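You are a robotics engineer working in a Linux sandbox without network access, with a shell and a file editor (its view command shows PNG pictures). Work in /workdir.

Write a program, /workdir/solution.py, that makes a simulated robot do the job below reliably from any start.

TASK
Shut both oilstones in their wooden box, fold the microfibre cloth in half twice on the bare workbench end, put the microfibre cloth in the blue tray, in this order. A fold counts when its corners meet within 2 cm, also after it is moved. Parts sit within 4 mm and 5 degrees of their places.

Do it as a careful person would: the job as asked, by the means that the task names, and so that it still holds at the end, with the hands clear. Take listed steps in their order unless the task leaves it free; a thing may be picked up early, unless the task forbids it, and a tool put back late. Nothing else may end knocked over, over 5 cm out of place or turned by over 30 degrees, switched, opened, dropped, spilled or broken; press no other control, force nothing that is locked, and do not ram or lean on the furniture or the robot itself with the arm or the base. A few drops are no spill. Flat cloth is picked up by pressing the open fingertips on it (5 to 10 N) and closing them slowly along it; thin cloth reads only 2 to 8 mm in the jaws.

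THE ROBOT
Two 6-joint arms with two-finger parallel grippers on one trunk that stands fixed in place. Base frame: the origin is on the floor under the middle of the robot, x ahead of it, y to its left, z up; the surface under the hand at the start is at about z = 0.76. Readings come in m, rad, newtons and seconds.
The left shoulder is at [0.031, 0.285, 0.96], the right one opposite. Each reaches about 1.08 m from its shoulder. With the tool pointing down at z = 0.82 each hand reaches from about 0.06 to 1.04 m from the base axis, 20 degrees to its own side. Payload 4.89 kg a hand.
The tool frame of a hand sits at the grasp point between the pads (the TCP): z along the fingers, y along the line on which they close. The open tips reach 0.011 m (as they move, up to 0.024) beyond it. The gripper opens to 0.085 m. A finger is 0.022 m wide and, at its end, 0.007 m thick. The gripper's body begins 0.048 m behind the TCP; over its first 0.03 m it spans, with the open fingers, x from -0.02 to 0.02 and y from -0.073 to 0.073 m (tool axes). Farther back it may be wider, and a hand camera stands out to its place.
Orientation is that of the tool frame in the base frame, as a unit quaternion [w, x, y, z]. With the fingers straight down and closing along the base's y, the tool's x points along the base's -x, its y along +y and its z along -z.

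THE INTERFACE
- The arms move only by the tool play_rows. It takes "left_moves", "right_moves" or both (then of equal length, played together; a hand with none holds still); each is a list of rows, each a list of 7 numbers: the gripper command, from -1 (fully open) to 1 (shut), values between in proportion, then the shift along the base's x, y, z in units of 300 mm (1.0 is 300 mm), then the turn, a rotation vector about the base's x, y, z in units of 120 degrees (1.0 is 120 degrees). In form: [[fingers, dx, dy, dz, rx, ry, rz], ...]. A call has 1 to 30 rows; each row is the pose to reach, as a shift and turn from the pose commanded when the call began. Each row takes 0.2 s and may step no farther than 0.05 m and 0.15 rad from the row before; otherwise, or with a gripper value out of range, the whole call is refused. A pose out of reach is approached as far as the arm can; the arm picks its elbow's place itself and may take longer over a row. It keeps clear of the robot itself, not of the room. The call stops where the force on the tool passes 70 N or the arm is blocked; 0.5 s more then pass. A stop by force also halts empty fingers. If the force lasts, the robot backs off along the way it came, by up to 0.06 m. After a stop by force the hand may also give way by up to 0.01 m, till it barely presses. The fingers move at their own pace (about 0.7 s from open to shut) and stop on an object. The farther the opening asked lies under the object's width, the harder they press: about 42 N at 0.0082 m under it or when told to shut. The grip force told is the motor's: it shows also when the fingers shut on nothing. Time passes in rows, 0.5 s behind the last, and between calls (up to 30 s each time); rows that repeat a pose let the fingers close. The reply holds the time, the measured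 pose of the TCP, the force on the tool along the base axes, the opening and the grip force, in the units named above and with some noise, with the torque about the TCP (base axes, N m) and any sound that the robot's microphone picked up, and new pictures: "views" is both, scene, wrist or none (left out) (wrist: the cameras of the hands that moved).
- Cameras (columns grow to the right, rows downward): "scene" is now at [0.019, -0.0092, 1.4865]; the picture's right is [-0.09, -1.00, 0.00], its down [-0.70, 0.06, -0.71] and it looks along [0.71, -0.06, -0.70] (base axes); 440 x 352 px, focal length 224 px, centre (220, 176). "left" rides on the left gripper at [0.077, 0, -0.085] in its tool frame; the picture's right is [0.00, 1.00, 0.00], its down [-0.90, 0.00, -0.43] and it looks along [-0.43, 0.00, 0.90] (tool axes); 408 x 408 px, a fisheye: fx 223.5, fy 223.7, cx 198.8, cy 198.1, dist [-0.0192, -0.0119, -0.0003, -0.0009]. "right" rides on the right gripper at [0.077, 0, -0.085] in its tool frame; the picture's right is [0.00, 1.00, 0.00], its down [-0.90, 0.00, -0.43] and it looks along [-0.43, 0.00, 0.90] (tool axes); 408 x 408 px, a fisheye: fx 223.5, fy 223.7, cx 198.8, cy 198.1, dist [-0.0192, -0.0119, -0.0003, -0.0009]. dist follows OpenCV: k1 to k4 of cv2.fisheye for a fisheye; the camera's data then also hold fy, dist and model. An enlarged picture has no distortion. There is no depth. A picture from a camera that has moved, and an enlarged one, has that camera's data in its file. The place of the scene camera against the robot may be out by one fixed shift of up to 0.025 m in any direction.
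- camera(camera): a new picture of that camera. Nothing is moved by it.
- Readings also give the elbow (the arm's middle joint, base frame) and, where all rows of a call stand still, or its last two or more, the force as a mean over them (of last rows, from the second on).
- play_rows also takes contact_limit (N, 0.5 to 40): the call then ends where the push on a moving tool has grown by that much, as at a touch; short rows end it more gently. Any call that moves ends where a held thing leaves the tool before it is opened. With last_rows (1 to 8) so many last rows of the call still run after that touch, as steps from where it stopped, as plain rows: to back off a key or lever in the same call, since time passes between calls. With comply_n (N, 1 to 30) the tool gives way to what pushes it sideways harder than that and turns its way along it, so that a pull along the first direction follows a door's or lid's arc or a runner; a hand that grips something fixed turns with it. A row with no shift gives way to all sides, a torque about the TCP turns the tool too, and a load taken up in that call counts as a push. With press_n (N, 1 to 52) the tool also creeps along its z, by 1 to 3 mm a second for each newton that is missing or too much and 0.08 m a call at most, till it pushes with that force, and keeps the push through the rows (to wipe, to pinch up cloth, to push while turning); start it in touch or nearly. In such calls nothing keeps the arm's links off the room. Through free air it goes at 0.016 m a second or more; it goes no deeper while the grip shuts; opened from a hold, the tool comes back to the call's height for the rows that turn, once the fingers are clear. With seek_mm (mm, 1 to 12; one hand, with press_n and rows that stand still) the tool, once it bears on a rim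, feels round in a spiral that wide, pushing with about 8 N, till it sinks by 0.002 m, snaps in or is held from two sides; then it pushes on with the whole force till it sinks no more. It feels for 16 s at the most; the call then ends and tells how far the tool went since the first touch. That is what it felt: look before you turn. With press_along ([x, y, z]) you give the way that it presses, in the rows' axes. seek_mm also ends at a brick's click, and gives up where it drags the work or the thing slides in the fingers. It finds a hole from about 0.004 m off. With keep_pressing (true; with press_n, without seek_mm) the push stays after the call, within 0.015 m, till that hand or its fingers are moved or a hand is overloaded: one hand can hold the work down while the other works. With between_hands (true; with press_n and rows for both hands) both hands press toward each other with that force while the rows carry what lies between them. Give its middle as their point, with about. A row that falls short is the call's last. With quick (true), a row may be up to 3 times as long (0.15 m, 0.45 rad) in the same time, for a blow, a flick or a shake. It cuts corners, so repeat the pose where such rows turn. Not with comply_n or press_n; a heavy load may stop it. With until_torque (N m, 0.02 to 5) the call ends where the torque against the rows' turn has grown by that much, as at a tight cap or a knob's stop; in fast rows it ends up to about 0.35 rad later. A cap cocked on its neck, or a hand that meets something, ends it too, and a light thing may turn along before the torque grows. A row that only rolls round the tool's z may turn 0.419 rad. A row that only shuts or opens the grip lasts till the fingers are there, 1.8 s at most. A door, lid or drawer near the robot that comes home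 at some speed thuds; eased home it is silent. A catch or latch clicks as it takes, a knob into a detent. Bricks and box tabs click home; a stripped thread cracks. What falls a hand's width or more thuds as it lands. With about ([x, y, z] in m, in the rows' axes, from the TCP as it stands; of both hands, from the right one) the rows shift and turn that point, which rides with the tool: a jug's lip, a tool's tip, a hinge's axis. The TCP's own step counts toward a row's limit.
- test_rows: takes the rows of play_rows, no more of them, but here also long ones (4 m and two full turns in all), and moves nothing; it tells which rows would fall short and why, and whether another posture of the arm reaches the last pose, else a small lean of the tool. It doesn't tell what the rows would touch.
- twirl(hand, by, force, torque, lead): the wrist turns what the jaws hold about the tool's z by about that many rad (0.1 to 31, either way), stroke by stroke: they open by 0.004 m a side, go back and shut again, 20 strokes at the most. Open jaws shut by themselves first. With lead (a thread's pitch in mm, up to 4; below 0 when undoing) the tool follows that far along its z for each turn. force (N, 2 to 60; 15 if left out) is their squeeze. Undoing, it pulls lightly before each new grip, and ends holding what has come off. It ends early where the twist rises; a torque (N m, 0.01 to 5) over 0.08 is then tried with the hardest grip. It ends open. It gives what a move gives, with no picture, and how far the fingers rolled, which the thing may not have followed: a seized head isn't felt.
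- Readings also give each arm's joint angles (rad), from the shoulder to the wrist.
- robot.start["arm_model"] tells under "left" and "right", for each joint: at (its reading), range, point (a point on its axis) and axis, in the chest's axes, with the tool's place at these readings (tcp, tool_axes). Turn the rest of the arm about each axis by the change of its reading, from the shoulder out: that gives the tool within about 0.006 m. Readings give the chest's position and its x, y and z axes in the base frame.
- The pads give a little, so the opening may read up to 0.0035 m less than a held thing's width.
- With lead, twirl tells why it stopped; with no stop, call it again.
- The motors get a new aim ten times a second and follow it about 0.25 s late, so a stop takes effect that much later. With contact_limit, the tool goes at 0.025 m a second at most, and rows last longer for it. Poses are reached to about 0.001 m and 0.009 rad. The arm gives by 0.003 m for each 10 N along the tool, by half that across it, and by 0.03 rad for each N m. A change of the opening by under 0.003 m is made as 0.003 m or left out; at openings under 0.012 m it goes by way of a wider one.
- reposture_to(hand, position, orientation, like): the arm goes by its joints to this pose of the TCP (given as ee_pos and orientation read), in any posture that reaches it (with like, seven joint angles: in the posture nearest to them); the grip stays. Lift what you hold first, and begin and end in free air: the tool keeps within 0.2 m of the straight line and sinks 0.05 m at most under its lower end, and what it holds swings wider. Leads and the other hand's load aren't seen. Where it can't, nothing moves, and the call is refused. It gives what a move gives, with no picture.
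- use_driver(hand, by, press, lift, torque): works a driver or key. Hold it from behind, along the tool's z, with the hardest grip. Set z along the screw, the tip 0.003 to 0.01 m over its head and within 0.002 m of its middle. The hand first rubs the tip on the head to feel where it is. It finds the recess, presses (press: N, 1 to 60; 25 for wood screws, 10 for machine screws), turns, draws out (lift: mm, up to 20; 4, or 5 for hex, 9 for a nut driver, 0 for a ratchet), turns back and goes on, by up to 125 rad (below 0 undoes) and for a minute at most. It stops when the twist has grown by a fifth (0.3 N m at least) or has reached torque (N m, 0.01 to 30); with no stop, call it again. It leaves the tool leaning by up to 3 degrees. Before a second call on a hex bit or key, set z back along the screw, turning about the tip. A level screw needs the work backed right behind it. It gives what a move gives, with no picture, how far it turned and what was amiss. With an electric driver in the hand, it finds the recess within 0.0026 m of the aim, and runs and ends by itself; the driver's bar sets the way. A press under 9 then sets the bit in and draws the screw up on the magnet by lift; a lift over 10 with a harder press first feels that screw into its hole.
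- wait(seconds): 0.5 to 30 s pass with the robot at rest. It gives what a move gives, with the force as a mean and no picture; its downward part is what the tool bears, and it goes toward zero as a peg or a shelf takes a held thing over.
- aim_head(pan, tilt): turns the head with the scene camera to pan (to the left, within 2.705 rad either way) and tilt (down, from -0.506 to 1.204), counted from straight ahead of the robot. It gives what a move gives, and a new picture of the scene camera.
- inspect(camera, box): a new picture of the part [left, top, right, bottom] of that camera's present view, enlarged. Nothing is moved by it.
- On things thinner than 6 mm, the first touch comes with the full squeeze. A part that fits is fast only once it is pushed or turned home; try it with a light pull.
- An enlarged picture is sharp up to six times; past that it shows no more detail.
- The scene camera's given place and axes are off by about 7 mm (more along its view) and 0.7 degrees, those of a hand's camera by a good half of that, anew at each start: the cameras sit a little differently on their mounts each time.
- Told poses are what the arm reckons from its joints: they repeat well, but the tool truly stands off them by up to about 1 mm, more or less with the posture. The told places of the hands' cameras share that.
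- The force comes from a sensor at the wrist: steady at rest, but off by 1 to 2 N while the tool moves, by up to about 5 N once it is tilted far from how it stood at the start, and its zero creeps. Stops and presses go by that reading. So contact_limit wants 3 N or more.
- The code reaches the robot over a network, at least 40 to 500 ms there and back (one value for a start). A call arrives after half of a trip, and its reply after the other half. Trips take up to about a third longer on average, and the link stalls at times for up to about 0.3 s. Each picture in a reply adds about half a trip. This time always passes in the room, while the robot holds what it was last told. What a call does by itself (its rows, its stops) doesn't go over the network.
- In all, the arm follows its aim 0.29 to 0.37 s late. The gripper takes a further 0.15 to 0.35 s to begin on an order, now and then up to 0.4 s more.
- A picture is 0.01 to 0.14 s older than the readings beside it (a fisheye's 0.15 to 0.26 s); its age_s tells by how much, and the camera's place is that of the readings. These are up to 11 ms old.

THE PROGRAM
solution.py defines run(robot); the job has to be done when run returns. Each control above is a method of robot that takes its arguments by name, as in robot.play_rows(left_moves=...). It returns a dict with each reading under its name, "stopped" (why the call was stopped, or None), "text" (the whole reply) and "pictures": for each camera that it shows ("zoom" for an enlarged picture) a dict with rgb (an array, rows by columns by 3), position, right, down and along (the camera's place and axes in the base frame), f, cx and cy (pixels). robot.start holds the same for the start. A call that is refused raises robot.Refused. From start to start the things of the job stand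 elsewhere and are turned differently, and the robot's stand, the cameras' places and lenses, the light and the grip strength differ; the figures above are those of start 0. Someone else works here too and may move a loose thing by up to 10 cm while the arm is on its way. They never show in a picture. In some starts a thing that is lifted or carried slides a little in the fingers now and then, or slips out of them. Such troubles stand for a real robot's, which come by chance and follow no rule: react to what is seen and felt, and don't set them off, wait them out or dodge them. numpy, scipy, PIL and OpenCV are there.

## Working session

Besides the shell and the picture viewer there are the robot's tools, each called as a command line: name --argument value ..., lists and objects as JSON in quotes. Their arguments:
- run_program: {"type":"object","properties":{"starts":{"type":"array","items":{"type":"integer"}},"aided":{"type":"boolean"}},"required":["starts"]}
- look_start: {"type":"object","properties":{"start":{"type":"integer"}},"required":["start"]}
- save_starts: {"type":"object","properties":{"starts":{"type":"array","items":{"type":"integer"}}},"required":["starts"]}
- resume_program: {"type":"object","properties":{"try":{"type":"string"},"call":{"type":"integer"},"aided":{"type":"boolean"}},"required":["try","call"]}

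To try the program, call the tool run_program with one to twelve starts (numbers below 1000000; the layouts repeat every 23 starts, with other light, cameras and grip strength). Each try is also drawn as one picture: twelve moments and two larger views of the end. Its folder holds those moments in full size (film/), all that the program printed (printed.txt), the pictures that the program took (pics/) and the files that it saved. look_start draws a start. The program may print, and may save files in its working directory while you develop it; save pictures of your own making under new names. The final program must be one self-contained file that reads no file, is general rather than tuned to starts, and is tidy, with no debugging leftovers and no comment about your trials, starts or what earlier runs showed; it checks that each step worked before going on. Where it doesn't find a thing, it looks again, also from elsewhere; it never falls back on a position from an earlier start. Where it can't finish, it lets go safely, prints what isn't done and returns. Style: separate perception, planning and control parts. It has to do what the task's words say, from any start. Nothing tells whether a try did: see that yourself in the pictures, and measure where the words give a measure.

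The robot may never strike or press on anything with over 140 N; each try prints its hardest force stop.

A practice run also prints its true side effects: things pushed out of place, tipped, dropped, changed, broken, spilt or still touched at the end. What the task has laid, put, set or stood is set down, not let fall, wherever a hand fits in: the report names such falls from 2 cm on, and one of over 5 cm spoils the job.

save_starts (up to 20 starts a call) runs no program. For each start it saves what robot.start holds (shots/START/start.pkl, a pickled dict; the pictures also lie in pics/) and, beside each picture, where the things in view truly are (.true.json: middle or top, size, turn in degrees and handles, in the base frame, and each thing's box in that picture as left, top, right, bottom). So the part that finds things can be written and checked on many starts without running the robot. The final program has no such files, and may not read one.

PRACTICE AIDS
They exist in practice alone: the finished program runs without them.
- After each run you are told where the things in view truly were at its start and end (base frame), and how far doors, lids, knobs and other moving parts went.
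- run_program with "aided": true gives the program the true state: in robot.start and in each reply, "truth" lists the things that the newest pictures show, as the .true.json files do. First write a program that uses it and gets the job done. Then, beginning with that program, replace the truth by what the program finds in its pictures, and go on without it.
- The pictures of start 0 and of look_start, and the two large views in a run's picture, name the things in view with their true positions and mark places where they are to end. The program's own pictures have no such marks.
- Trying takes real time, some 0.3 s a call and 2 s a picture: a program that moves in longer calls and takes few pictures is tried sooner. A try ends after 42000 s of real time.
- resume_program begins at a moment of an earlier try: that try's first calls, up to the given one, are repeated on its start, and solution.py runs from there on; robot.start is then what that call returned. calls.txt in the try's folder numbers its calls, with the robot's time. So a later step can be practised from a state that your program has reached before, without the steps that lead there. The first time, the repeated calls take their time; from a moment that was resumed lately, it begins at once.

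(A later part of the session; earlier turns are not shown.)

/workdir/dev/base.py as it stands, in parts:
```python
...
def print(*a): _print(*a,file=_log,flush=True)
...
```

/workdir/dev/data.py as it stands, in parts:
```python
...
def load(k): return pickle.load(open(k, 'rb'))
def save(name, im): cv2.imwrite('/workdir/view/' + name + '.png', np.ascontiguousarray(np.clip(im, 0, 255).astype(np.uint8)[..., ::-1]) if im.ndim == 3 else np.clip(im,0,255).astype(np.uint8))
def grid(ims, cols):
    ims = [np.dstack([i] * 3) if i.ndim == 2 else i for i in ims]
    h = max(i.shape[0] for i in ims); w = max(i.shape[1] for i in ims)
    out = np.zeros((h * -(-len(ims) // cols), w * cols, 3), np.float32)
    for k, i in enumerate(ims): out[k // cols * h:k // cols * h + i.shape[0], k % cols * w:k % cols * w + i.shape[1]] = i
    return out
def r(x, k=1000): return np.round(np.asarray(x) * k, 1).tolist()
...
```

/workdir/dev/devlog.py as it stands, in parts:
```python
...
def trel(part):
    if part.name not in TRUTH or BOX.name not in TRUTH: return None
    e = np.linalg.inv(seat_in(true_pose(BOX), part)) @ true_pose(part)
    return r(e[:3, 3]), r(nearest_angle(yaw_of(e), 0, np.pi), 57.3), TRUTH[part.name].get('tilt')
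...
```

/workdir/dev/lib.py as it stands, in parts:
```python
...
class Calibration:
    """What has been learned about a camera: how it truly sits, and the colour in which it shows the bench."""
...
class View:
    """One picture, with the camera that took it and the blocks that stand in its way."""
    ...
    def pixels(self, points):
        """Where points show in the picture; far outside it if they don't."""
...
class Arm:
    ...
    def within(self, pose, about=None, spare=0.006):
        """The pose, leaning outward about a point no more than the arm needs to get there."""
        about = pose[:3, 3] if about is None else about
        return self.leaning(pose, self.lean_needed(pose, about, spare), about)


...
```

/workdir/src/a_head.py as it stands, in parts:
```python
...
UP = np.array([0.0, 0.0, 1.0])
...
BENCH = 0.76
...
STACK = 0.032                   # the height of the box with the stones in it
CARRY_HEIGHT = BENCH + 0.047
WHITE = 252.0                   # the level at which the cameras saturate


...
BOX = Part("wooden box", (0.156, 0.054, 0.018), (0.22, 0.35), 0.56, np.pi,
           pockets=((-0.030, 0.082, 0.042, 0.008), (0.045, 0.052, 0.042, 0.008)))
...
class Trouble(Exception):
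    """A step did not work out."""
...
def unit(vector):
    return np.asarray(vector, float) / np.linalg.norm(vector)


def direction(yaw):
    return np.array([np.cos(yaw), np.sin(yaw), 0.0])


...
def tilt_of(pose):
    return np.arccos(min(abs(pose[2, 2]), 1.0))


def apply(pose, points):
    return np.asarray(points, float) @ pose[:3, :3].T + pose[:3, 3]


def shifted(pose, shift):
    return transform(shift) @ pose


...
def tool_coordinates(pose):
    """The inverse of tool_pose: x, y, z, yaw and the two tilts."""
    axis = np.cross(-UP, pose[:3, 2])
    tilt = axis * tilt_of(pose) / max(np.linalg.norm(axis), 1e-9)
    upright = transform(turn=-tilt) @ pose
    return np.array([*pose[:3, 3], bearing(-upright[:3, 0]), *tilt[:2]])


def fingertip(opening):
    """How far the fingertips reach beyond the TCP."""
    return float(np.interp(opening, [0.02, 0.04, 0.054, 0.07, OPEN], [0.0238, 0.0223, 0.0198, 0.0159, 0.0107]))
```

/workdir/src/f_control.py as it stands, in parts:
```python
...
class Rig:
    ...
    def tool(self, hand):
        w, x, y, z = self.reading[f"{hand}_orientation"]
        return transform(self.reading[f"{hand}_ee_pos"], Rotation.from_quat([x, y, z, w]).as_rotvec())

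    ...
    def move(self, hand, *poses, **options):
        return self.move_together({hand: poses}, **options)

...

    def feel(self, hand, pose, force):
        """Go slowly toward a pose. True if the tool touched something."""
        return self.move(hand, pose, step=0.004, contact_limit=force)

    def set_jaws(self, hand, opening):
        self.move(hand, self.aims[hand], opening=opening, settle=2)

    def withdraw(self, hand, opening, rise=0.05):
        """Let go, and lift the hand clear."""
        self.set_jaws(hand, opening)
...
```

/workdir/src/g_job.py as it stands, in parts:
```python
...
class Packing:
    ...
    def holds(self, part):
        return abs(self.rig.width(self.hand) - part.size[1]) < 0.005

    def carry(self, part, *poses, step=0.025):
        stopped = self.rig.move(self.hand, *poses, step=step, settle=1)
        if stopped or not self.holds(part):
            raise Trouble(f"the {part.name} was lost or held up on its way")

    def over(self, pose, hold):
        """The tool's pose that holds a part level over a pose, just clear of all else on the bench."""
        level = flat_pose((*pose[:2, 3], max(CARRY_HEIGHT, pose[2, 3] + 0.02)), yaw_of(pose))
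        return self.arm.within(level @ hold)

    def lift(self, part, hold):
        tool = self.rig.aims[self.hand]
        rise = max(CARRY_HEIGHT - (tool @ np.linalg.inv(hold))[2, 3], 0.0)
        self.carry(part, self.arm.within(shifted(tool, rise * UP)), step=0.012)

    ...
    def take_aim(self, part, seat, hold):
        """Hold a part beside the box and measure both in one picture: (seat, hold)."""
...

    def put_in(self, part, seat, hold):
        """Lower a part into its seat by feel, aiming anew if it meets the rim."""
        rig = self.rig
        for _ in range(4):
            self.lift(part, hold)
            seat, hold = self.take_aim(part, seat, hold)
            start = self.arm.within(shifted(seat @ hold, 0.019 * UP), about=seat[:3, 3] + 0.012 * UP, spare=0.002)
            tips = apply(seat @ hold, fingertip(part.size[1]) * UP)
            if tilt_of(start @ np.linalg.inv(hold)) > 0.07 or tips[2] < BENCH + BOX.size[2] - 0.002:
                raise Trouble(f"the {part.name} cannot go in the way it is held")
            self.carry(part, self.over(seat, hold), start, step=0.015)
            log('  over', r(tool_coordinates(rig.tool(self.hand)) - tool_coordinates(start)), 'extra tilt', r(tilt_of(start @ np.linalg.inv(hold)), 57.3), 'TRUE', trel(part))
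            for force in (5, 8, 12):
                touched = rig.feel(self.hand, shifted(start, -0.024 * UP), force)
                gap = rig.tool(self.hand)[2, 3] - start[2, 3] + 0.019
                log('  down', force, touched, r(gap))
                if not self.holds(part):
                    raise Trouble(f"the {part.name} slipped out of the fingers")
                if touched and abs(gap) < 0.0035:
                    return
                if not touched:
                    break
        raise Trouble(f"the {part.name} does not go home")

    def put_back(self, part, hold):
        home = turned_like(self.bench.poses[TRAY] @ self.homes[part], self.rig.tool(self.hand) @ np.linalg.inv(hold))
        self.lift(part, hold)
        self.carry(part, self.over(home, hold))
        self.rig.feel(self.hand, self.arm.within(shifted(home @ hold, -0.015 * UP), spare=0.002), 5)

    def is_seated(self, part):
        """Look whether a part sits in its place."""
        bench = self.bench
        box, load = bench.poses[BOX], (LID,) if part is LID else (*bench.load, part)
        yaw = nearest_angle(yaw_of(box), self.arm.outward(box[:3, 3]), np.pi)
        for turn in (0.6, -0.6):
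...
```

```bash
cd /workdir && cat dev/base.py dev/folds.py dev/e7.py dev/e8.py dev/sh.py dev/table.py
```

```text
import numpy as np, cv2, pickle, time, os, re
_log=open('log.txt','a')
_print=print
def print(*a): _print(*a,file=_log,flush=True)
START=int((re.findall(r'start(\d+)', os.getcwd()) or [0])[-1])
from scipy.spatial.transform import Rotation as Rot

def down(yaw):
    return Rot.from_euler('z', yaw) * Rot.from_quat([0, 1, 0, 0])

def rot_of(q):
    return Rot.from_quat([q[1], q[2], q[3], q[0]])

def grip_cmd(w):
    return float(np.clip(1 - 2 * w / 0.085, -1, 1))

class R0:
    def __init__(s, robot):
        s.r = robot; s.last = robot.start; s.n = 0
        s.cmd = {h: s.meas(h) for h in ('left', 'right')}
        s.w = {h: (0.085 if s.last[h+'_width']>0.08 else 0.0 if s.last[h+'_gripper_force']>5 else s.last[h+'_width']) for h in ('left','right')}
        s.truth = {}
        s.note(s.last)
    def note(s, rep):
        s.last = rep
        tr = rep.get('truth')
        if tr:
            if isinstance(tr, dict): tr = tr.get('things', [])
            for t in tr: s.truth[t['name']] = t
    def meas(s, h):
        return np.array(s.last[h + '_ee_pos']), rot_of(s.last[h + '_orientation'])
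    def play(s, paths, **kw):
        n = max(len(p) for p in paths.values())
        views = kw.pop('views', None)
        for i in range(0, n, 30):
            a = {}; ends = {}
            for h, p in paths.items():
                p = list(p) + [p[-1]] * (n - len(p))
                p0, r0 = s.cmd[h]
                a[h + '_moves'] = [[grip_cmd(w), *((np.array(x) - p0) / 0.3), *((r * r0.inv()).as_rotvec() / np.radians(120))] for x, r, w in p[i:i + 30]]
                a[h + '_moves'] = [[float(v) for v in row] for row in a[h + '_moves']]
                ends[h] = p[i:i + 30][-1]
            if views and i + 30 >= n: a['views'] = views
            rep = s.r.play_rows(**a, **kw); s.note(rep)
            for h in paths:
                s.w[h] = ends[h][2]
                s.cmd[h] = (np.array(ends[h][0], float), ends[h][1])
                if rep['stopped'] or 'press_n' in kw: s.cmd[h] = (s.meas(h)[0], s.meas(h)[1] if rep['stopped'] and False else ends[h][1])
            if rep['stopped']: break
        return rep
    def line(s, h, pos=None, rot=None, w=None, step=0.04, n=None, hold=0, start=None):
        p0, r0 = start or s.cmd[h]
        pos = p0 if pos is None else np.array(pos, float); rot = r0 if rot is None else rot
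        w = s.w[h] if w is None else w
        rv = (rot * r0.inv()).as_rotvec()
        n = max(n or 1, int(np.ceil(np.linalg.norm(pos - p0) / step)), int(np.ceil(np.linalg.norm(rv) / 0.14)))
        P = [(p0 + (pos - p0) * k / n, Rot.from_rotvec(rv * k / n) * r0, w) for k in range(1, n + 1)]
        return P + [P[-1]] * hold
    def go(s, h, pos=None, rot=None, w=None, step=0.04, hold=0, **kw):
        return s.play({h: s.line(h, pos, rot, w, step, hold=hold)}, **kw)
    def snap(s, cam, name=None, box=None):
        rep = s.r.camera(camera=cam) if box is None else s.r.inspect(camera=cam, box=box)
        s.note(rep) if 'left_ee_pos' in rep else None
        pic = rep['pictures'][cam if box is None else 'zoom']
        if name: pickle.dump((pic, rep.get('truth')), open(name + '.pkl', 'wb'))
        return pic

def tip(w):
    return float(np.interp(w, [0, 0.02, 0.04, 0.054, 0.07, 0.085], [0.0237, 0.0238, 0.0223, 0.0198, 0.0159, 0.0107]))

def unit(v):
    v = np.array(v, float); return v / np.linalg.norm(v)

def project(p, X):
    X=np.asarray(X,float); d=X-np.array(p['position'])
    x=d@np.array(p['right']); y=d@np.array(p['down']); z=d@np.array(p['along'])
    return np.stack([p['f']*x/z+p['cx'], p['f']*y/z+p['cy']],-1)

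def zoom_at(c, centre, half):
    p = c.r.start['pictures'].get('scene') if c.r.start.get('pictures') else None
    if p is None:
        p = getattr(c, 'scene', None) or c.snap('scene'); c.scene = p
    u, v = project(p, centre); d = np.linalg.norm(np.array(centre) - p['position'])
    h = p['f'] * half / d
    return c.snap('scene', box=[int(max(u - h * 1.25,0)), int(max(v - h,0)), int(min(u + h * 1.25,439)), int(min(v + h,351))])

def corners(c):
    return np.array(c.truth['microfibre cloth']['own_corners'])

def report(c, tag):
    K = corners(c); t = c.truth['microfibre cloth']
    print(tag, 't', c.last['time_s'], np.round(K * 1000).astype(int).tolist(), 'open', t.get('lies_open'), 'top', t.get('top_z'),
          'dxy', [int(1000 * np.linalg.norm((K[i] - K[j])[:2])) for i in range(4) for j in range(i + 1, 4)])

def pinch(c, pts, rots, w0, press=7, z0=0.76, rate=0.005):
    H = list(pts)
    c.play({h: c.line(h, [*pts[h][:2], z0 + 0.07], rots[h], w0) for h in H})
    c.play({h: c.line(h, [*pts[h][:2], z0 + tip(w0) + 0.014], hold=1) for h in H})
    for h in H:
        rep = c.go(h, [*pts[h][:2], z0 + tip(w0) - 0.004], step=0.003, contact_limit=3.5)
        print('touch', h, rep[h + '_ee_pos'], rep[h + '_wrist_force'], 'layer mm', round((rep[h+'_ee_pos'][2]-tip(w0)-0.76)*1000,1))
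    n = int(np.ceil(w0 / rate))
    ws = [w0] * 4 + list(np.linspace(w0, 0, n + 1)[1:]) + [0] * 3
    rep = c.play({h: [(*c.cmd[h], w) for w in ws] for h in H}, press_n=press)
    for h in H: print('pinched', h, rep[h + '_ee_pos'], rep[h + '_wrist_force'], rep[h + '_width'], rep[h + '_gripper_force'], rep['stopped'])

def edge_pinch(c, edge, inward, rots, w0=0.04, depth=0.032, press=7, layers=1, keep_inner=False, rate=0.005, z0=0.76):
    H = list(edge)
    pts = {h: np.array(edge[h]) + inward * (depth - w0 / 2) for h in H}
    c.play({h: c.line(h, [*pts[h][:2], z0 + 0.09], rots[h], w0) for h in H})
    c.play({h: c.line(h, [*pts[h][:2], z0 + tip(w0) + 0.01 + 0.008 * layers], hold=1) for h in H})
    for h in H:
        rep = c.go(h, [*pts[h][:2], z0 + tip(w0) - 0.004], step=0.003, contact_limit=3.5)
        print('touch', h, rep[h + '_ee_pos'], rep[h + '_wrist_force'], 'layer mm', round((rep[h+'_ee_pos'][2]-tip(w0)-0.76)*1000,1))
    n = int(np.ceil(w0 / rate))
    ws = [w0] * 4 + list(np.linspace(w0, 0, n + 1)[1:]) + [0] * 4
    sh = inward * (0.5 if keep_inner else 0)
    wl = [w0] + ws[:-1]
    rep = c.play({h: [(c.cmd[h][0] + sh * (w0 - max(v, 0.008)), c.cmd[h][1], w) for w, v in zip(ws, wl)] for h in H}, press_n=press)
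    for h in H: print('pinched', h, rep[h + '_ee_pos'], rep[h + '_wrist_force'], rep[h + '_width'], rep[h + '_gripper_force'], rep['stopped'])

def arc(c, h, goal, top, n=22):
    p0, r = c.cmd[h]; s = np.linspace(0, 1, n + 1)[1:]
    z = np.interp(s, [0, 0.15, 0.35, 0.5, 0.65, 0.85, 1], [0, 0.45, 0.9, 1, 0.9, 0.45, 0]) * top
    return [(p0 + (np.array(goal) - p0) * a + [0, 0, b], r, 0) for a, b in zip(s, z)]

def park(c, H=('left', 'right')):
    c.play({h: c.line(h, [0.5, (1 if h == 'left' else -1) * 0.33, 1.05]) for h in H})
def fold1(c):
    K = corners(c); report(c, 'start')
    near = {'left': K[0], 'right': K[1]}
    ey = unit(K[0] - K[1]); ex = unit(K[3] + K[2] - K[0] - K[1]); ex[2]=0; a = np.arctan2(ex[1], ex[0])
    side = {'left': 1, 'right': -1}
    mid = K.mean(0)
    rots = {h: down(a - side[h] * np.pi / 2) for h in near}
    edge_pinch(c, {h: near[h] - side[h] * ey * 0.02 for h in near}, ex, rots)
    c.snap('scene'); report(c, 'pinched')
    c.play({h: c.line(h, c.cmd[h][0] + [0, 0, 0.01], step=0.01) + c.line(h, c.cmd[h][0] + [0, 0, 0.015] - ex * np.clip(K[2][0]-0.80,0.02,0.14), step=0.015, start=(c.cmd[h][0] + [0, 0, 0.01], rots[h])) for h in near})
    print([c.last[h + '_width'] for h in near])
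    zoom_at(c, mid, 0.25); report(c, 'dragged')
    K = corners(c); far = {'left': K[3], 'right': K[2]}
    goal = {h: far[h] - ex * 0.03 - side[h] * ey * 0.02 for h in far}
    for h in goal: goal[h][2] = 0.76 + 0.024 + 0.014
    c.play({h: arc(c, h, goal[h], 0.11) for h in far}); c.snap('left'); zoom_at(c, mid, 0.25); report(c, 'over')
    c.play({h: c.line(h, w=0.04, hold=3) for h in far})
    c.play({h: c.line(h, c.cmd[h][0] + [0, 0, 0.08], step=0.02) for h in far})
    park(c)
    zoom_at(c, mid, 0.25); report(c, 'fold1')

def fold2(c, **kw):
    K = corners(c); mid = K.mean(0)
    R = (K[1] + K[2]) / 2; L = (K[0] + K[3]) / 2
    ey = unit((L - R) * [1, 1, 0]); ex = np.array([ey[1], -ey[0], 0]); a = np.arctan2(ex[1], ex[0])
    at = kw.pop('at', 0.07)
    edge_pinch(c, {'left': R - ex * at}, ey, {'left': down(a)}, layers=2, **kw)
    c.snap('left', box=[100, 110, 300, 310]); report(c, 'pinched2')
    K = corners(c); L = (K[0] + K[3]) / 2
    goal = L - ex * at - ey * 0.03; goal[2] = 0.76 + 0.024 + 0.022
    P = arc(c, 'left', goal, 0.10)
    c.play({'left': P[:6]}); c.snap('left'); zoom_at(c, mid - ex * 0.08, 0.2); report(c, 'up2'); print(c.last['left_width'])
    c.play({'left': P[6:]}); zoom_at(c, mid - ex * 0.08, 0.2); report(c, 'over2')
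    c.go('left', w=0.04, hold=3)
    c.go('left', c.cmd['left'][0] + [0, 0, 0.08], step=0.02)
    c.snap('left')
    park(c, ['left'])
    zoom_at(c, mid - ex * 0.08, 0.2); report(c, 'fold2')

def run(robot):
    c = R0(robot); h = 'right'
    c.scene = c.snap('scene'); report(c, 'start')
    K = corners(c); ctr = np.array(c.truth['microfibre cloth']['centre'])
    a = np.radians(2); ex = np.array([np.cos(a), np.sin(a), 0]); ey = np.array([-ex[1], ex[0], 0])
    edge = ctr - ey * 0.078
    edge_pinch(c, {h: edge}, ey, {h: down(a)}, layers=5, w0=0.05, depth=0.04)
    c.snap('scene'); report(c, 'pinched')
    p0 = c.cmd[h][0]
    T = np.array(c.truth['blue tray']['centre']); T[2] = 0.764
    P = c.line(h, [p0[0], p0[1] - 0.05, 0.815], step=0.012)
    P += c.line(h, [T[0], T[1] + 0.20, 0.83], step=0.015, start=P[-1][:2])
    c.play({h: P}); zoom_at(c, c.cmd[h][0] + [0, 0.06, -0.04], 0.17); report(c, 'drag'); print(c.last['right_width'])
    c.go(h, [T[0], T[1] + 0.06, 0.83], step=0.012); c.snap('scene'); c.snap(h); report(c, 'rim')
    P = c.line(h, [T[0], T[1] - 0.0, 0.82], step=0.012)
    P += c.line(h, [T[0], T[1] - 0.055, 0.805], step=0.012, start=P[-1][:2])
    c.play({h: P}); c.snap('scene'); c.snap(h); report(c, 'laid')
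    c.go(h, w=0.05, hold=3)
    c.go(h, c.cmd[h][0] + [0, 0, 0.08], step=0.02)
    c.snap(h)
    c.go(h, [0.45, -0.35, 1.05])
    zoom_at(c, T, 0.15); report(c, 'end'); print(c.truth['microfibre cloth'], c.truth['blue tray'])
def fold1(c, inset=0.06, short=0.03, **kw):
    K = corners(c); report(c, 'start')
    near = {'left': K[0], 'right': K[1]}
    ey = unit(K[0] - K[1]); ex = unit(K[3] + K[2] - K[0] - K[1]); ex[2]=0; a = np.arctan2(ex[1], ex[0])
    side = {'left': 1, 'right': -1}
    mid = K.mean(0)
    rots = {h: down(a + side[h] * np.pi / 2) for h in near}
    edge_pinch(c, {h: near[h] - side[h] * ey * inset for h in near}, ex, rots, **kw)
    c.snap('left'); c.snap('right'); c.snap('scene'); report(c, 'pinched')
    c.play({h: c.line(h, c.cmd[h][0] + [0, 0, 0.01], step=0.01) + c.line(h, c.cmd[h][0] + [0, 0, 0.015] - ex * np.clip(K[2][0]-0.76,0.02,0.14), step=0.015, start=(c.cmd[h][0] + [0, 0, 0.01], rots[h])) for h in near})
    print([c.last[h + '_width'] for h in near], [c.last[h + '_ee_pos'] for h in near])
    zoom_at(c, mid, 0.25); report(c, 'dragged')
    K = corners(c); far = {'left': K[3], 'right': K[2]}
    goal = {h: far[h] - ex * short - side[h] * ey * inset for h in far}
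    for h in goal: goal[h][2] = 0.76 + 0.024 + 0.014
    P = {h: arc(c, h, goal[h], 0.11) for h in far}
    c.play({h: P[h][:16] for h in P}); c.snap('left'); c.snap('right')
    c.play({h: P[h][16:] for h in P}); zoom_at(c, mid, 0.25); report(c, 'over'); print([c.last[h + '_ee_pos'] for h in near])
    c.play({h: c.line(h, w=0.04, hold=1) for h in far})
    c.play({h: c.line(h, c.cmd[h][0] + [0, 0, 0.08], step=0.02) for h in far})
    park(c)
    zoom_at(c, mid, 0.25); report(c, 'fold1')

def fold2(c, short=0.025, at=0.07, **kw):
    K = corners(c); mid = K.mean(0)
    R = (K[1] + K[2]) / 2; L = (K[0] + K[3]) / 2
    ey = unit((L - R) * [1, 1, 0]); ex = np.array([ey[1], -ey[0], 0]); a = np.arctan2(ex[1], ex[0])
    edge_pinch(c, {'left': R - ex * at}, ey, {'left': down(a)}, layers=2, **kw)
    c.snap('scene'); report(c, 'pinched2')
    K = corners(c); L = (K[0] + K[3]) / 2
    goal = L - ex * at - ey * short; goal[2] = 0.76 + 0.024 + 0.022
    P = arc(c, 'left', goal, 0.10)
    c.play({'left': P[:13]}); c.snap('left'); report(c, 'up2'); print(c.last['left_width'])
    c.play({'left': P[13:]}); zoom_at(c, mid - ex * 0.08, 0.2); report(c, 'over2'); print(c.last['left_ee_pos'])
    c.go('left', w=0.04, hold=1)
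    c.go('left', c.cmd['left'][0] + [0, 0, 0.08], step=0.02)
    park(c, ['left'])
    zoom_at(c, L - ex * 0.06 - ey * 0.06, 0.1); report(c, 'fold2')

def run(robot):
    c = R0(robot)
    c.scene = c.snap('scene')
    fold1(c, rate=0.008); fold2(c, rate=0.008, at=0.08)
# usage: sh.py run n[:PART] ... : draws shots with true (green) outlines
from cases import *
import sys
S={d['n']:d for d in load(f'/workdir/runs/{sys.argv[1]}/shots.pkl')}
k=float(sys.argv[2]); ims=[]
def view(d): return View(d['picture'],Calibration(d['mount'],d['wood']),d['blocks'])
for a in sys.argv[3:]:
    n,*ps=a.split(':'); d=S[int(n)]
    ims.append(draw(view(d),[(globals()[p],true_pose(d['truth'],globals()[p]),(),(0,255,0)) for p in ps],k))
save('out',grid(ims,int(1640/408/k)))
import json,pickle,numpy as np,sys
for s in range(23):
    T={}
    for c in ['scene','left','right']:
        for t in json.load(open(f'shots/{s}/pics/000_{c}.true.json'))['things']: T[t['name']]=t
    d=pickle.load(open(f'shots/{s}/start.pkl','rb'))
    o=f'{s:2d} '
    for n,a in [('wooden box','box'),('blue tray','tray'),('long oilstone','L'),('short oilstone','S'),('wooden lid','lid'),('bare workbench end','end')]:
        t=T.get(n)
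        if t is None: o+=f'{a} -- '; continue
        p=t.get('centre',t.get('top'))
        o+=f"{a}({p[0]:.2f},{p[1]:.2f},{t.get('yaw',0):.0f}) "
    t=T['microfibre cloth']; c=np.array(t['own_corners']); e=c[1]-c[0]
    o+=f"cloth({t['centre'][0]:.2f},{t['centre'][1]:.2f},{np.degrees(np.arctan2(e[1],e[0])):.0f})"
    print(o, [n for n in T if n not in ('wooden box','blue tray','long oilstone','short oilstone','wooden lid','bare workbench end','microfibre cloth','hone tray')])
```

```bash
cd /workdir && ls runs/016_start14; head -c 1500 runs/016_start14/calls.txt; grep -n "" runs/016_start14/log.txt | sed -n 20,75p | cut -c1-220
```

```text
calls.txt
film
film.png
log.txt
pics
printed.txt
shots.pkl
solution.py
1 0.1 s camera
2 2.9 s play_rows
3 6.1 s play_rows
4 6.2 s camera
5 9.6 s play_rows
6 9.7 s camera
7 13.1 s play_rows
8 13.1 s camera
9 16.5 s play_rows
10 16.6 s camera
11 22.9 s play_rows
12 23.0 s camera
13 26.0 s play_rows
14 26.1 s camera
15 29.1 s play_rows
16 29.2 s camera
17 33.4 s play_rows
18 33.5 s camera
19 34.9 s play_rows
20 37.1 s play_rows
21 39.5 s play_rows
22 41.2 s play_rows
23 44.8 s play_rows
24 44.9 s camera
25 48.4 s play_rows
26 50.4 s play_rows
27 52.1 s play_rows
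28 53.5 s play_rows
29 55.8 s play_rows
30 55.9 s camera
31 58.8 s play_rows
32 58.9 s camera
33 63.3 s play_rows
34 63.3 s camera
35 64.7 s play_rows
36 66.8 s play_rows
37 68.8 s play_rows
38 70.5 s play_rows
39 73.9 s play_rows
40 74.0 s camera
41 77.1 s play_rows
42 78.8 s play_rows
43 80.1 s play_rows
44 81.5 s play_rows
45 83.1 s play_rows
46 84.8 s play_rows
47 84.9 s camera
48 88.0 s play_rows
49 89.5 s play_rows
50 90.7 s play_rows
51 92.2 s play_rows
52 93.7 s play_rows
53 95.5 s play_rows
54 95.5 s camera
55 98.6 s play_rows
56 100.2 s play_rows
57 101.5 s play_rows
58 103.4 s play_rows
59 105.1 s play_rows
60 106.5 s play_rows
61 109.1 s play_rows
62 109.1 s camera
63 112.0 s play_rows
64 112.1 s camera
65 116.5 s play_rows
66 116.6 s camera
67 118.0 s play_rows
68 120.2 s play_rows
69 122.6 s play_rows
70 124.3 s play_rows
71 127.7 s play_rows
72 127.8 s camera
73 130.6 s play_rows
74 132.6 s play_rows
75 134.4 s play_rows
76 135.7 s play_rows
77 138.1 s play_rows
78 138.2 s ca20:  over [-0.5, -0.4, -0.5, -1.0, -0.2, 3.6] extra tilt 0.0 TRUE ([-0.3, -0.3, 17.0], 0.0, 1)
21:  down 5 True 1.2
22:[30 right t=55.8]
23:check long oilstone 0.7 0.74 [1.0, 0.2, 0.0] 0.3 TRUE ([0.7, -0.4, 0.0], 0.0, 0)
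24:[32 right t=58.8]
25:spot blue tray 0.87 0.0 [910.6, -362.1, 760.0] 3.1 0.0 moved 0.7 ERR ([0.6, -1.1, 0.0], 0.1, 0) 
26:spot short oilstone 0.73 0.0 [954.4, -304.0, 764.0] 94.9 0.0 moved 67.2 ERR ([-0.6, 1.0, 0.0], -0.1, 0) 
27:[34 right t=63.3]
28:spot short oilstone 0.79 0.1 [954.5, -304.6, 764.0] 94.7 0.0 moved 0.7 ERR ([-0.5, 0.4, 0.0], -0.3, 0) 
29:take short oilstone lean 8.0 yaws [94.7, 6.5] spare 11.6
30:[40 right t=73.9]
31:   held 0.68 [-1.1, 0.4, 1.3] [-0.0, 0.7, -0.0] ERR ([-1.0, 0.6, 1.0], 0.5, 0)
32:spot wooden box 0.63 0.1 [924.3, -154.6, 760.0] 7.2 0.0 moved 1.0 ERR ([0.3, 0.4, 0.0], 0.2, 0) 
33:  over [-0.0, 0.5, 0.8, 2.5, -0.5, -4.5] extra tilt 0.0 TRUE ([1.4, 0.3, 18.0], 0.0, 1)
34:  down 5 True 10.9
35:  down 8 True 10.1
36:  down 12 True 9.8
37:[47 right t=84.8]
38:   held 0.71 [0.7, -0.0, -0.3] [-0.0, -1.7, 0.0] ERR ([-0.4, 0.4, 1.0], 0.2, 2)
39:spot wooden box 0.56 0.1 [924.9, -154.5, 760.0] 7.2 0.0 moved 0.6 ERR ([0.9, 0.5, 0.0], 0.2, 0) 
40:  over [-0.1, 0.3, -0.5, 0.0, -3.4, 3.7] extra tilt 0.0 TRUE ([1.4, 0.3, 18.0], 0.0, 1)
41:  down 5 True 10.0
42:  down 8 True 9.3
43:  down 12 True 8.4
44:[54 right t=95.5]
45:   held 0.7 [-0.3, -0.1, 0.8] [-0.0, -1.0, 0.0] ERR ([-1.2, 0.3, 1.0], 0.3, 2)
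46:spot wooden box 0.62 0.1 [926.2, -154.3, 760.0] 7.3 0.0 moved 1.4 ERR ([0.2, 0.7, 0.0], 0.3, 0) 
47:  over [-0.4, -0.5, 0.4, -0.8, 0.0, -0.4] extra tilt 1.5 TRUE ([0.3, -0.5, 18.0], 0.0, 3)
48:  down 5 True 9.1
49:  down 8 True 8.1
50:  down 12 True 2.3
51:[62 right t=109.1]
52:check short oilstone 0.67 0.7 [-0.9, -0.2, 0.0] 0.8 TRUE ([-1.7, -0.3, 0.0], 0.0, 0)
53:[64 right t=112.0]
54:spot blue tray 0.87 0.0 [911.2, -361.2, 760.0] 3.1 0.0 moved 1.1 ERR ([1.2, -0.2, 0.0], 0.1, 0) 
55:spot wooden lid 0.83 0.0 [860.7, -367.3, 764.0] 91.1 0.0 moved 52.2 ERR ([0.7, 0.7, 0.5], 0.1, 0) 
56:[66 right t=116.5]
57:spot wooden lid 0.83 0.1 [860.1, -367.8, 764.0] 91.0 0.0 moved 0.8 ERR ([0.1, 0.2, 0.5], -0.0, 0) 
58:take wooden lid lean 0.0 yaws [91.0, 6.7] spare 15.3
59:[72 right t=127.7]
60:   held 0.85 [-0.2, 0.3, 0.8] [-0.0, -0.1, -0.0] ERR ([0.8, 0.8, 0.9], -0.4, 4)
61:spot wooden box 0.59 0.1 [929.5, -153.9, 760.0] 7.2 0.0 moved 2.3 ERR ([1.5, 1.1, 0.0], 0.2, 0) 
62:  over [0.4, 0.4, -0.4, -4.3, -0.3, 0.7] extra tilt 0.0 TRUE ([1.1, 0.9, 17.5], 0.0, 0)
63:  down 5 True 0.5
64:[78 right t=138.1]
65:check wooden lid 0.77 0.77 [0.0, -0.1, 0.0] 0.1 TRUE ([2.0, -0.2, -0.5], 0.0, 0)
66:DONE 138.1
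67:[81 left t=146.8]
68:[83 left t=150.3]
69:[85 left t=153.7]
70:[87 left t=157.4]
71:cal left [-2.0, 0.8, 5.0, -4.3, -10.8, 5.6] [0.23 0.23]
72:[89 left t=163.4]
73:[91 left t=165.3]
```

```bash
cd /workdir && grep -n "" runs/016_start2/log.txt | sed -n 8,32p | cut -c1-220; sed -n 14,34p runs/016_start2/calls.txt | cut -c1-200
```

```text
8:spot wooden box 0.78 0.0 [877.9, -126.4, 760.0] 64.9 0.0 moved 99.8 ERR ([0.9, -0.4, 0.0], -0.1, 0) 
9:[14 right t=29.7]
10:spot wooden box 0.67 0.0 [877.7, -126.6, 760.0] 64.9 0.0 moved 0.3 ERR ([0.7, -0.6, 0.0], -0.1, 0) 
11:[16 right t=34.2]
12:spot blue tray 0.89 0.0 [649.8, -304.8, 760.0] 6.7 0.0 moved 9.6 ERR ([-0.2, -0.8, 0.0], 0.7, 0) 
13:spot long oilstone 0.96 0.0 [594.6, -260.0, 764.0] 98.7 0.0 moved 64.6 ERR ([0.6, 0.0, 0.0], 0.7, 0) 
14:[18 right t=39.3]
15:spot long oilstone 0.81 0.1 [594.2, -259.7, 764.0] 98.3 0.0 moved 0.5 ERR ([0.2, 0.3, 0.0], 0.3, 0) 
16:take long oilstone lean 0.0 yaws [98.3, 64.9] spare 75.1
17:TROUBLE the fingers did not get hold of the long oilstone
18:[24 right t=51.6]
19:spot blue tray 0.85 0.0 [649.8, -304.8, 760.0] 6.6 0.0 moved 0.1 ERR ([-0.2, -0.8, 0.0], 0.6, 0) 
20:spot long oilstone 0.82 0.0 [624.4, -253.5, 764.0] 105.4 0.0 moved 30.9 ERR ([0.4, 0.5, 0.0], 0.4, 0) 
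21:[26 right t=57.4]
22:spot long oilstone 0.82 0.1 [623.9, -253.3, 764.0] 105.4 0.0 moved 0.6 ERR ([-0.1, 0.7, 0.0], 0.4, 0) 
23:take long oilstone lean 0.0 yaws [105.4, 64.9] spare 75.1
24:[32 right t=70.6]
25:   held 0.8 [1.1, -0.5, -2.4] [0.0, -1.0, 0.0] ERR ([0.5, 1.0, -2.5], -0.0, 0)
26:spot wooden box 0.8 0.1 [877.6, -126.0, 760.0] 65.0 0.0 moved 0.5 ERR ([0.6, -0.0, 0.0], -0.0, 0) 
27:  over [0.6, -0.6, -0.4, 0.5, 4.7, -3.5] extra tilt 0.0 TRUE ([-1.4, -1.4, 21.0], 0.0, 1)
28:  down 5 True -1.9
29:[38 right t=83.4]
30:check long oilstone 0.72 0.76 [0.1, -0.1, 0.0] -0.4 TRUE ([0.5, -0.5, 0.0], 0.0, 0)
31:[40 right t=88.4]
32:spot blue tray 0.87 0.0 [650.0, -304.9, 760.0] 6.7 0.0 moved 0.2 ERR ([-0.0, -0.9, 0.0], 0.7, 0) 
14 30.0 s camera
15 34.2 s play_rows
16 34.5 s camera
17 39.3 s play_rows
18 39.6 s camera
19 41.4 s play_rows
20 43.8 s play_rows
21 45.5 s play_rows
22 47.1 s play_rows
23 51.6 s play_rows
24 51.9 s camera
25 57.4 s play_rows
26 57.7 s camera
27 60.7 s play_rows
28 63.1 s play_rows
29 65.2 s play_rows
30 67.2 s play_rows
31 70.6 s play_rows
32 70.9 s camera
33 74.7 s play_rows
34 77.1 s play_rows
```

```bash
cd /workdir && cp solution.py /tmp/sol_keep.py && cat > solution.py <<'EOF'
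import numpy as np
_log=open('log.txt','a')
def log(*a): print(*a,file=_log,flush=True)
def run(robot):
    def show(tag, rep):
        log(tag, rep['right_ee_pos'], rep['right_wrist_force'], rep['right_torque'], rep.get('stopped'))
        return np.array(rep['right_wrist_force']), np.array(rep['right_torque'])
    log(list(robot.start.keys()))
    show('start', robot.start)
    for k in range(3): f0, t0 = show('wait', robot.wait(seconds=0.5))
    for shift in ([0,0],[-0.004,0],[0.002,0.0025],[0.0,-0.005]):
        show('side', robot.play_rows(right_moves=[[1,shift[0]/.3,shift[1]/.3,0,0,0,0]]*3))
        z0 = robot.wait(seconds=0.5); f0,t0 = show('free', z0)
        rep = robot.play_rows(right_moves=[[1,0,0,-0.004*k/.3,0,0,0] for k in range(1,7)], contact_limit=5)
        f,t = show('touch', rep); log('   lever', np.round(np.cross(f-f0,t-t0)/((f-f0)@(f-f0))*1000,1))
        for k in range(2):
            rep = robot.wait(seconds=0.5); f,t = show('wait', rep); log('   lever', np.round(np.cross(f-f0,t-t0)/((f-f0)@(f-f0))*1000,1))
        up = z0['right_ee_pos'][2]-rep['right_ee_pos'][2]
        robot.play_rows(right_moves=[[1,0,0,up/.3,0,0,0]]*2)
EOF
rm -f log.txt
```

```text
(no output)
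```

resume_program --try "runs/016_start14" --call 41 --aided true

```text
start 14: the program ran to its end; ended at 109 s after 27 calls; force stops 0; side effects: hone short is still touched; picture: runs/017_start14/film.png
truly, at the start (base frame, m): wooden box middle [0.924, -0.155, 0.769], turned 7.0 degrees; long oilstone middle [0.963, -0.408, 0.776], turned 95.0 degrees; short oilstone middle [0.955, -0.305, 0.776], turned 95.0 degrees; wooden lid middle [0.86, -0.368, 0.775], turned 91.0 degrees; microfibre cloth middle [0.771, 0.129, 0.763], its own corners [[0.597, 0.29, 0.763], [0.612, -0.034, 0.764], [0.935, -0.025, 0.763], [0.92, 0.298, 0.765]], 100% lying open; bare workbench end top [0.76, -0.09, 0.76], turned -90.0 degrees; hone tray top [0.91, -0.361, 0.764], turned 93.0 degrees; blue tray middle [0.91, -0.361, 0.77], turned 93.0 degrees
truly, at the end (base frame, m): wooden box middle [0.923, -0.156, 0.769], turned 7.0 degrees; long oilstone middle [0.894, -0.16, 0.78], turned -173.0 degrees; short oilstone middle [0.968, -0.152, 0.797], turned 7.0 degrees; wooden lid middle [0.86, -0.368, 0.775], turned 91.0 degrees; microfibre cloth middle [0.771, 0.129, 0.763], its own corners [[0.597, 0.29, 0.763], [0.612, -0.034, 0.764], [0.935, -0.025, 0.763], [0.92, 0.298, 0.765]], 100% lying open; bare workbench end top [0.76, -0.09, 0.76], turned -90.0 degrees; hone tray top [0.91, -0.361, 0.764], turned 93.0 degrees; blue tray middle [0.91, -0.361, 0.77], turned 93.0 degrees; timber offcut middle [1.237, 0.103, 0.795], turned -60.0 degrees; grey plastic tote middle [1.35, -0.18, 0.86], turned -86.0 degrees
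```

```bash
cd /workdir && cat runs/017_start14/log.txt | cut -c1-260
```

```text
['stopped', 'text', 'time_s', 'left_ee_pos', 'left_orientation', 'left_wrist_force', 'left_torque', 'left_width', 'left_gripper_force', 'left_joint angles', 'left_elbow', 'right_ee_pos', 'right_orientation', 'right_wrist_force', 'right_torque', 'right_width', 
start [0.9663, -0.1495, 0.8224] [0.1, -0.8, -1.4] [0.1, 0.0, 0.03] None
wait [0.9664, -0.1496, 0.8219] [0.0, -0.8, -1.3] [0.1, -0.01, 0.02] None
wait [0.9664, -0.1496, 0.8219] [0.0, -0.8, -1.7] [0.11, -0.03, 0.03] None
wait [0.9664, -0.1496, 0.8219] [-0.1, -0.7, -1.4] [0.09, -0.03, 0.02] None
side [0.9664, -0.1496, 0.8219] [0.0, -0.5, -1.5] [0.07, -0.01, 0.02] None
free [0.9664, -0.1496, 0.8219] [-0.1, -0.8, -1.4] [0.11, -0.02, 0.03] None
touch [0.9671, -0.1495, 0.8137] [-0.3, -0.6, 0.1] [0.08, -0.04, 0.03] stopped in row 4 (right hand): the force on the tool changed by as much as was asked; the commanded pose now lies on the row's line, as far along as the tool got
   lever [ 12.9 -19.3   4.3]
wait [0.9671, -0.1495, 0.8138] [0.3, -0.2, -0.6] [0.03, -0.02, 0.02] None
   lever [ -5.2 -51.7  41.4]
wait [0.9671, -0.1495, 0.8138] [0.0, -0.4, -0.4] [0.06, -0.05, 0.03] None
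   lever [ 25.6 -42.7  14.5]
side [0.9623, -0.1494, 0.8219] [-0.3, -0.5, -1.7] [0.06, -0.05, 0.04] None
free [0.9624, -0.1494, 0.8218] [-0.2, -0.6, -1.7] [0.07, -0.05, 0.04] None
touch [0.9628, -0.1494, 0.8128] [-0.1, -0.3, -1.6] [0.04, -0.01, 0.01] stopped in row 5 (right hand): the force on the tool changed by as much as was asked; the commanded pose now lies on the row's line, as far along as the tool got
   lever [-118.2    0.   118.2]
wait [0.9628, -0.1495, 0.813] [-0.4, -0.3, -1.8] [0.04, -0.07, 0.02] None
   lever [-57.1  -7.1  92.9]
wait [0.9628, -0.1496, 0.813] [-0.5, -0.4, -1.4] [0.06, -0.07, 0.02] None
   lever [  9.1 -40.9  36.4]
side [0.9642, -0.1468, 0.8221] [-0.3, -1.0, -1.9] [0.14, -0.05, 0.04] None
free [0.9642, -0.1468, 0.8222] [-0.2, -0.7, -1.9] [0.11, -0.04, 0.03] None
touch [0.9641, -0.1468, 0.8145] [0.6, -0.5, 0.5] [0.14, 0.01, 0.03] stopped in row 4 (right hand): the force on the tool changed by as much as was asked; the commanded pose now lies on the row's line, as far along as the tool got
   lever [-18.6  11.2   5.3]
wait [0.964, -0.1468, 0.8145] [-0.2, -0.7, 0.2] [0.13, -0.04, 0.03] None
   lever [0.  9.5 0. ]
wait [0.964, -0.1468, 0.8145] [-0.4, -0.6, 0.0] [0.11, -0.06, 0.04] None
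   lever [10.7  0.5  1.1]
side [0.9651, -0.1519, 0.8218] [-0.1, -0.6, -1.8] [0.07, -0.03, 0.01] None
free [0.9651, -0.1519, 0.8218] [-0.2, -0.3, -1.7] [0.02, -0.04, 0.01] None
touch [0.9647, -0.1519, 0.8133] [-0.4, 0.1, -0.9] [0.1, -0.04, 0.02] stopped in row 5 (right hand): the force on the tool changed by as much as was asked; the commanded pose now lies on the row's line, as far along as the tool got
   lever [  4.8  78.6 -38.1]
wait [0.9649, -0.152, 0.8137] [-0.3, -0.5, -1.3] [0.06, -0.03, 0.03] None
   lever [-38.1  85.7  33.3]
wait [0.9649, -0.152, 0.8137] [-0.4, -0.5, -1.4] [0.06, -0.05, 0.03] None
   lever [-5.9 94.1 58.8]
```

```bash
cd /workdir && python - <<'EOF'
import re
p='src/f_control.py'; s=open(p).read()
old=s[s.index('    def feel(self'):s.index('    def set_jaws')]
new='''    def feel(self, hand, pose, force):
        """Go slowly and straight toward a pose. True if the tool touched something."""
        way = unit((pose - self.aims[hand])[:3, 3])
        touched = self.move(hand, pose, step=0.004, contact_limit=force)
        if touched:
            self.aims[hand] = shifted(pose, way * (way @ (self.tool(hand) - pose)[:3, 3]))
        return touched

'''
s=s.replace(old,new); open(p,'w').write(s)
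p='src/g_job.py'; s=open(p).read()
old=s[s.index('    def put_in(self'):s.index('    def put_back')]
new='''    def put_in(self, part, seat, hold):
        """Bring a part over its seat and lower it, aiming anew if it does not go in."""
        for _ in range(3):
            self.lift(part, hold)
            seat, hold = self.take_aim(part, seat, hold)
            start = self.arm.within(shifted(seat @ hold, DROP * UP), about=seat[:3, 3] + 0.012 * UP, spare=0.002)
            tips = apply(seat @ hold, fingertip(part.size[1]) * UP)
            if tilt_of(start @ np.linalg.inv(hold)) > 0.07 or tips[2] < BENCH + BOX.size[2] - 0.002:
                raise Trouble(f"the {part.name} cannot go in the way it is held")
            self.carry(part, self.over(seat, hold), start, step=0.015)
            log('  over', r(tool_coordinates(self.rig.tool(self.hand)) - tool_coordinates(start)), 'extra tilt', r(tilt_of(start @ np.linalg.inv(hold)), 57.3), 'TRUE', trel(part))
            if self.lower(part, seat, start):
                return
        raise Trouble(f"the {part.name} does not go home")

    def lower(self, part, seat, start):
        """Feel a part down into its seat, trying a little to each side where it meets the rim. True if it is home."""
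        def gap_left(above, force):
            self.rig.feel(self.hand, shifted(above, -(DROP + 0.010) * UP), force)
            if not self.holds(part):
                raise Trouble(f"the {part.name} slipped out of the fingers")
            log('  down', force, r(self.rig.tool(self.hand)[2, 3] - start[2, 3] + DROP), r((above - start)[:2, 3]))
            return self.rig.tool(self.hand)[2, 3] - start[2, 3] + DROP

        outward = direction(self.arm.outward(seat[:3, 3]))
        sides = sorted((sign * seat[:3, axis] for axis in (0, 1) for sign in (1, -1)), key=lambda side: side @ outward)
        for side in (np.zeros(3), *sides):
            above = shifted(start, 0.0012 * side)
            if side.any():
                self.carry(part, above, step=0.006)
            if gap_left(above, 5) < 0.0075:
                return abs(gap_left(above, 12)) < 0.004
        return False

'''
s=s.replace(old,new); open(p,'w').write(s)
p='src/a_head.py'; s=open(p).read()
s=s.replace("CARRY_HEIGHT = BENCH + 0.047\n","CARRY_HEIGHT = BENCH + 0.047\nDROP = 0.019                    # how high over its seat a part is before it is lowered by feel\n")
open(p,'w').write(s)
EOF
cat dev/cases.py dev/data.py; cat dev/t_scene.py
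```

```text
from data import *
M = pickle.load(open('/workdir/dev/mounts.pkl','rb'))
def cases():
    for k in RUNS:
        for d in load(k):
            if d['cam']=='right':
                yield k[14:-9]+' '+d['tag'], View(d['picture'], M[k,'right'], gripper_blocks(d['tool'], d['width'])), d['truth'], d['tool']
    for k in sorted(glob.glob('/workdir/runs/0[1-9][0-9]_*/shots.pkl')):
        for d in load(k):
            if d['cam']=='right' and d['mount'].any(): yield k[14:-10]+' '+str(d['n']), View(d['picture'], Calibration(d['mount'], d['wood']), d['blocks']), d['truth'], d['tool']
def draw(v, items, k=2):
    im = cv2.resize(v.rgb, None, fx=k, fy=k, interpolation=cv2.INTER_CUBIC).clip(0,255).astype(np.uint8).copy()
    for part, pose, ld, col in items:
        if pose is None: continue
        for s,p,dr,o in shown_edges(v,part,pose,ld):
            for u in v.pixels(apply(pose,p)): cv2.circle(im, tuple(np.round((u+.5)*k-.5).astype(int).tolist()), 1, col, -1)
    return im
import pickle, glob, sys, numpy as np, cv2
sys.path.insert(0, '/workdir/dev')
def build():
    src = ''.join(open(f).read() for f in sorted(glob.glob('/workdir/src/*.py')))
    open('/workdir/dev/lib.py', 'w').write(src)
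build()
import lib
lib.log = lambda *a: None
lib.r = lambda *a: 0
from lib import *
RUNS = sorted(glob.glob('/workdir/runs/01[23]_*/data.pkl'))
def load(k): return pickle.load(open(k, 'rb'))
def save(name, im): cv2.imwrite('/workdir/view/' + name + '.png', np.ascontiguousarray(np.clip(im, 0, 255).astype(np.uint8)[..., ::-1]) if im.ndim == 3 else np.clip(im,0,255).astype(np.uint8))
def grid(ims, cols):
    ims = [np.dstack([i] * 3) if i.ndim == 2 else i for i in ims]
    h = max(i.shape[0] for i in ims); w = max(i.shape[1] for i in ims)
    out = np.zeros((h * -(-len(ims) // cols), w * cols, 3), np.float32)
    for k, i in enumerate(ims): out[k // cols * h:k // cols * h + i.shape[0], k % cols * w:k % cols * w + i.shape[1]] = i
    return out
def r(x, k=1000): return np.round(np.asarray(x) * k, 1).tolist()
def true_pose(truth, part):
    t = truth[part.name]
    return flat_pose([t['centre'][0], t['centre'][1], t['centre'][2] - part.size[2] / 2], np.radians(t['yaw']))
from data import *
import json
for s in range(23):
    d=pickle.load(open(f'/workdir/shots/{s}/start.pkl','rb')); T={}
    for c in ['scene','left','right']:
        for t in json.load(open(f'/workdir/shots/{s}/pics/000_{c}.true.json'))['things']: T[t['name']]=t
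    mid=np.array([.72,-.05,BENCH]); v=View(d['pictures']['scene']); v=View(v.picture,Calibration(wood=bench_colour([v],mid)))
    o=f'{s} '
    for part in (TRAY,BOX,CLOTH):
        P=patches(v,part,mid,.8)
        o+=part.name[:6]+' '+str([int(1000*np.linalg.norm(p[:2,3]-T[part.name]['centre'][:2])) for p in P[:4]] if part.name in T else r([p[:2,3] for p in P[:2]]))+' '
    print(o)
```

```bash
cd /workdir/dev && cat > t_cl0.py <<'EOF'
from cases import *
ims=[]
for k in sorted(glob.glob('/workdir/runs/01[56]_*/shots.pkl')):
    S=[d for d in load(k) if d['cam']=='left' and d['mount'].any()]
    if len(S)<2: continue
    d=S[-2]; v=View(d['picture'],Calibration(d['mount'],d['wood']),d['blocks'])
    im=v.rgb.astype(np.uint8).copy()
    for u in v.pixels(np.array(d['truth']['microfibre cloth']['own_corners'])): cv2.circle(im,tuple(np.round(u).astype(int).tolist()),3,(255,0,0),1)
    cv2.putText(im,k[18:-10],(5,15),0,.5,(255,0,0),1)
    ims.append(im)
save('out',grid(ims[:12],4))
EOF
python t_cl0.py
```

```text
(no output)
```

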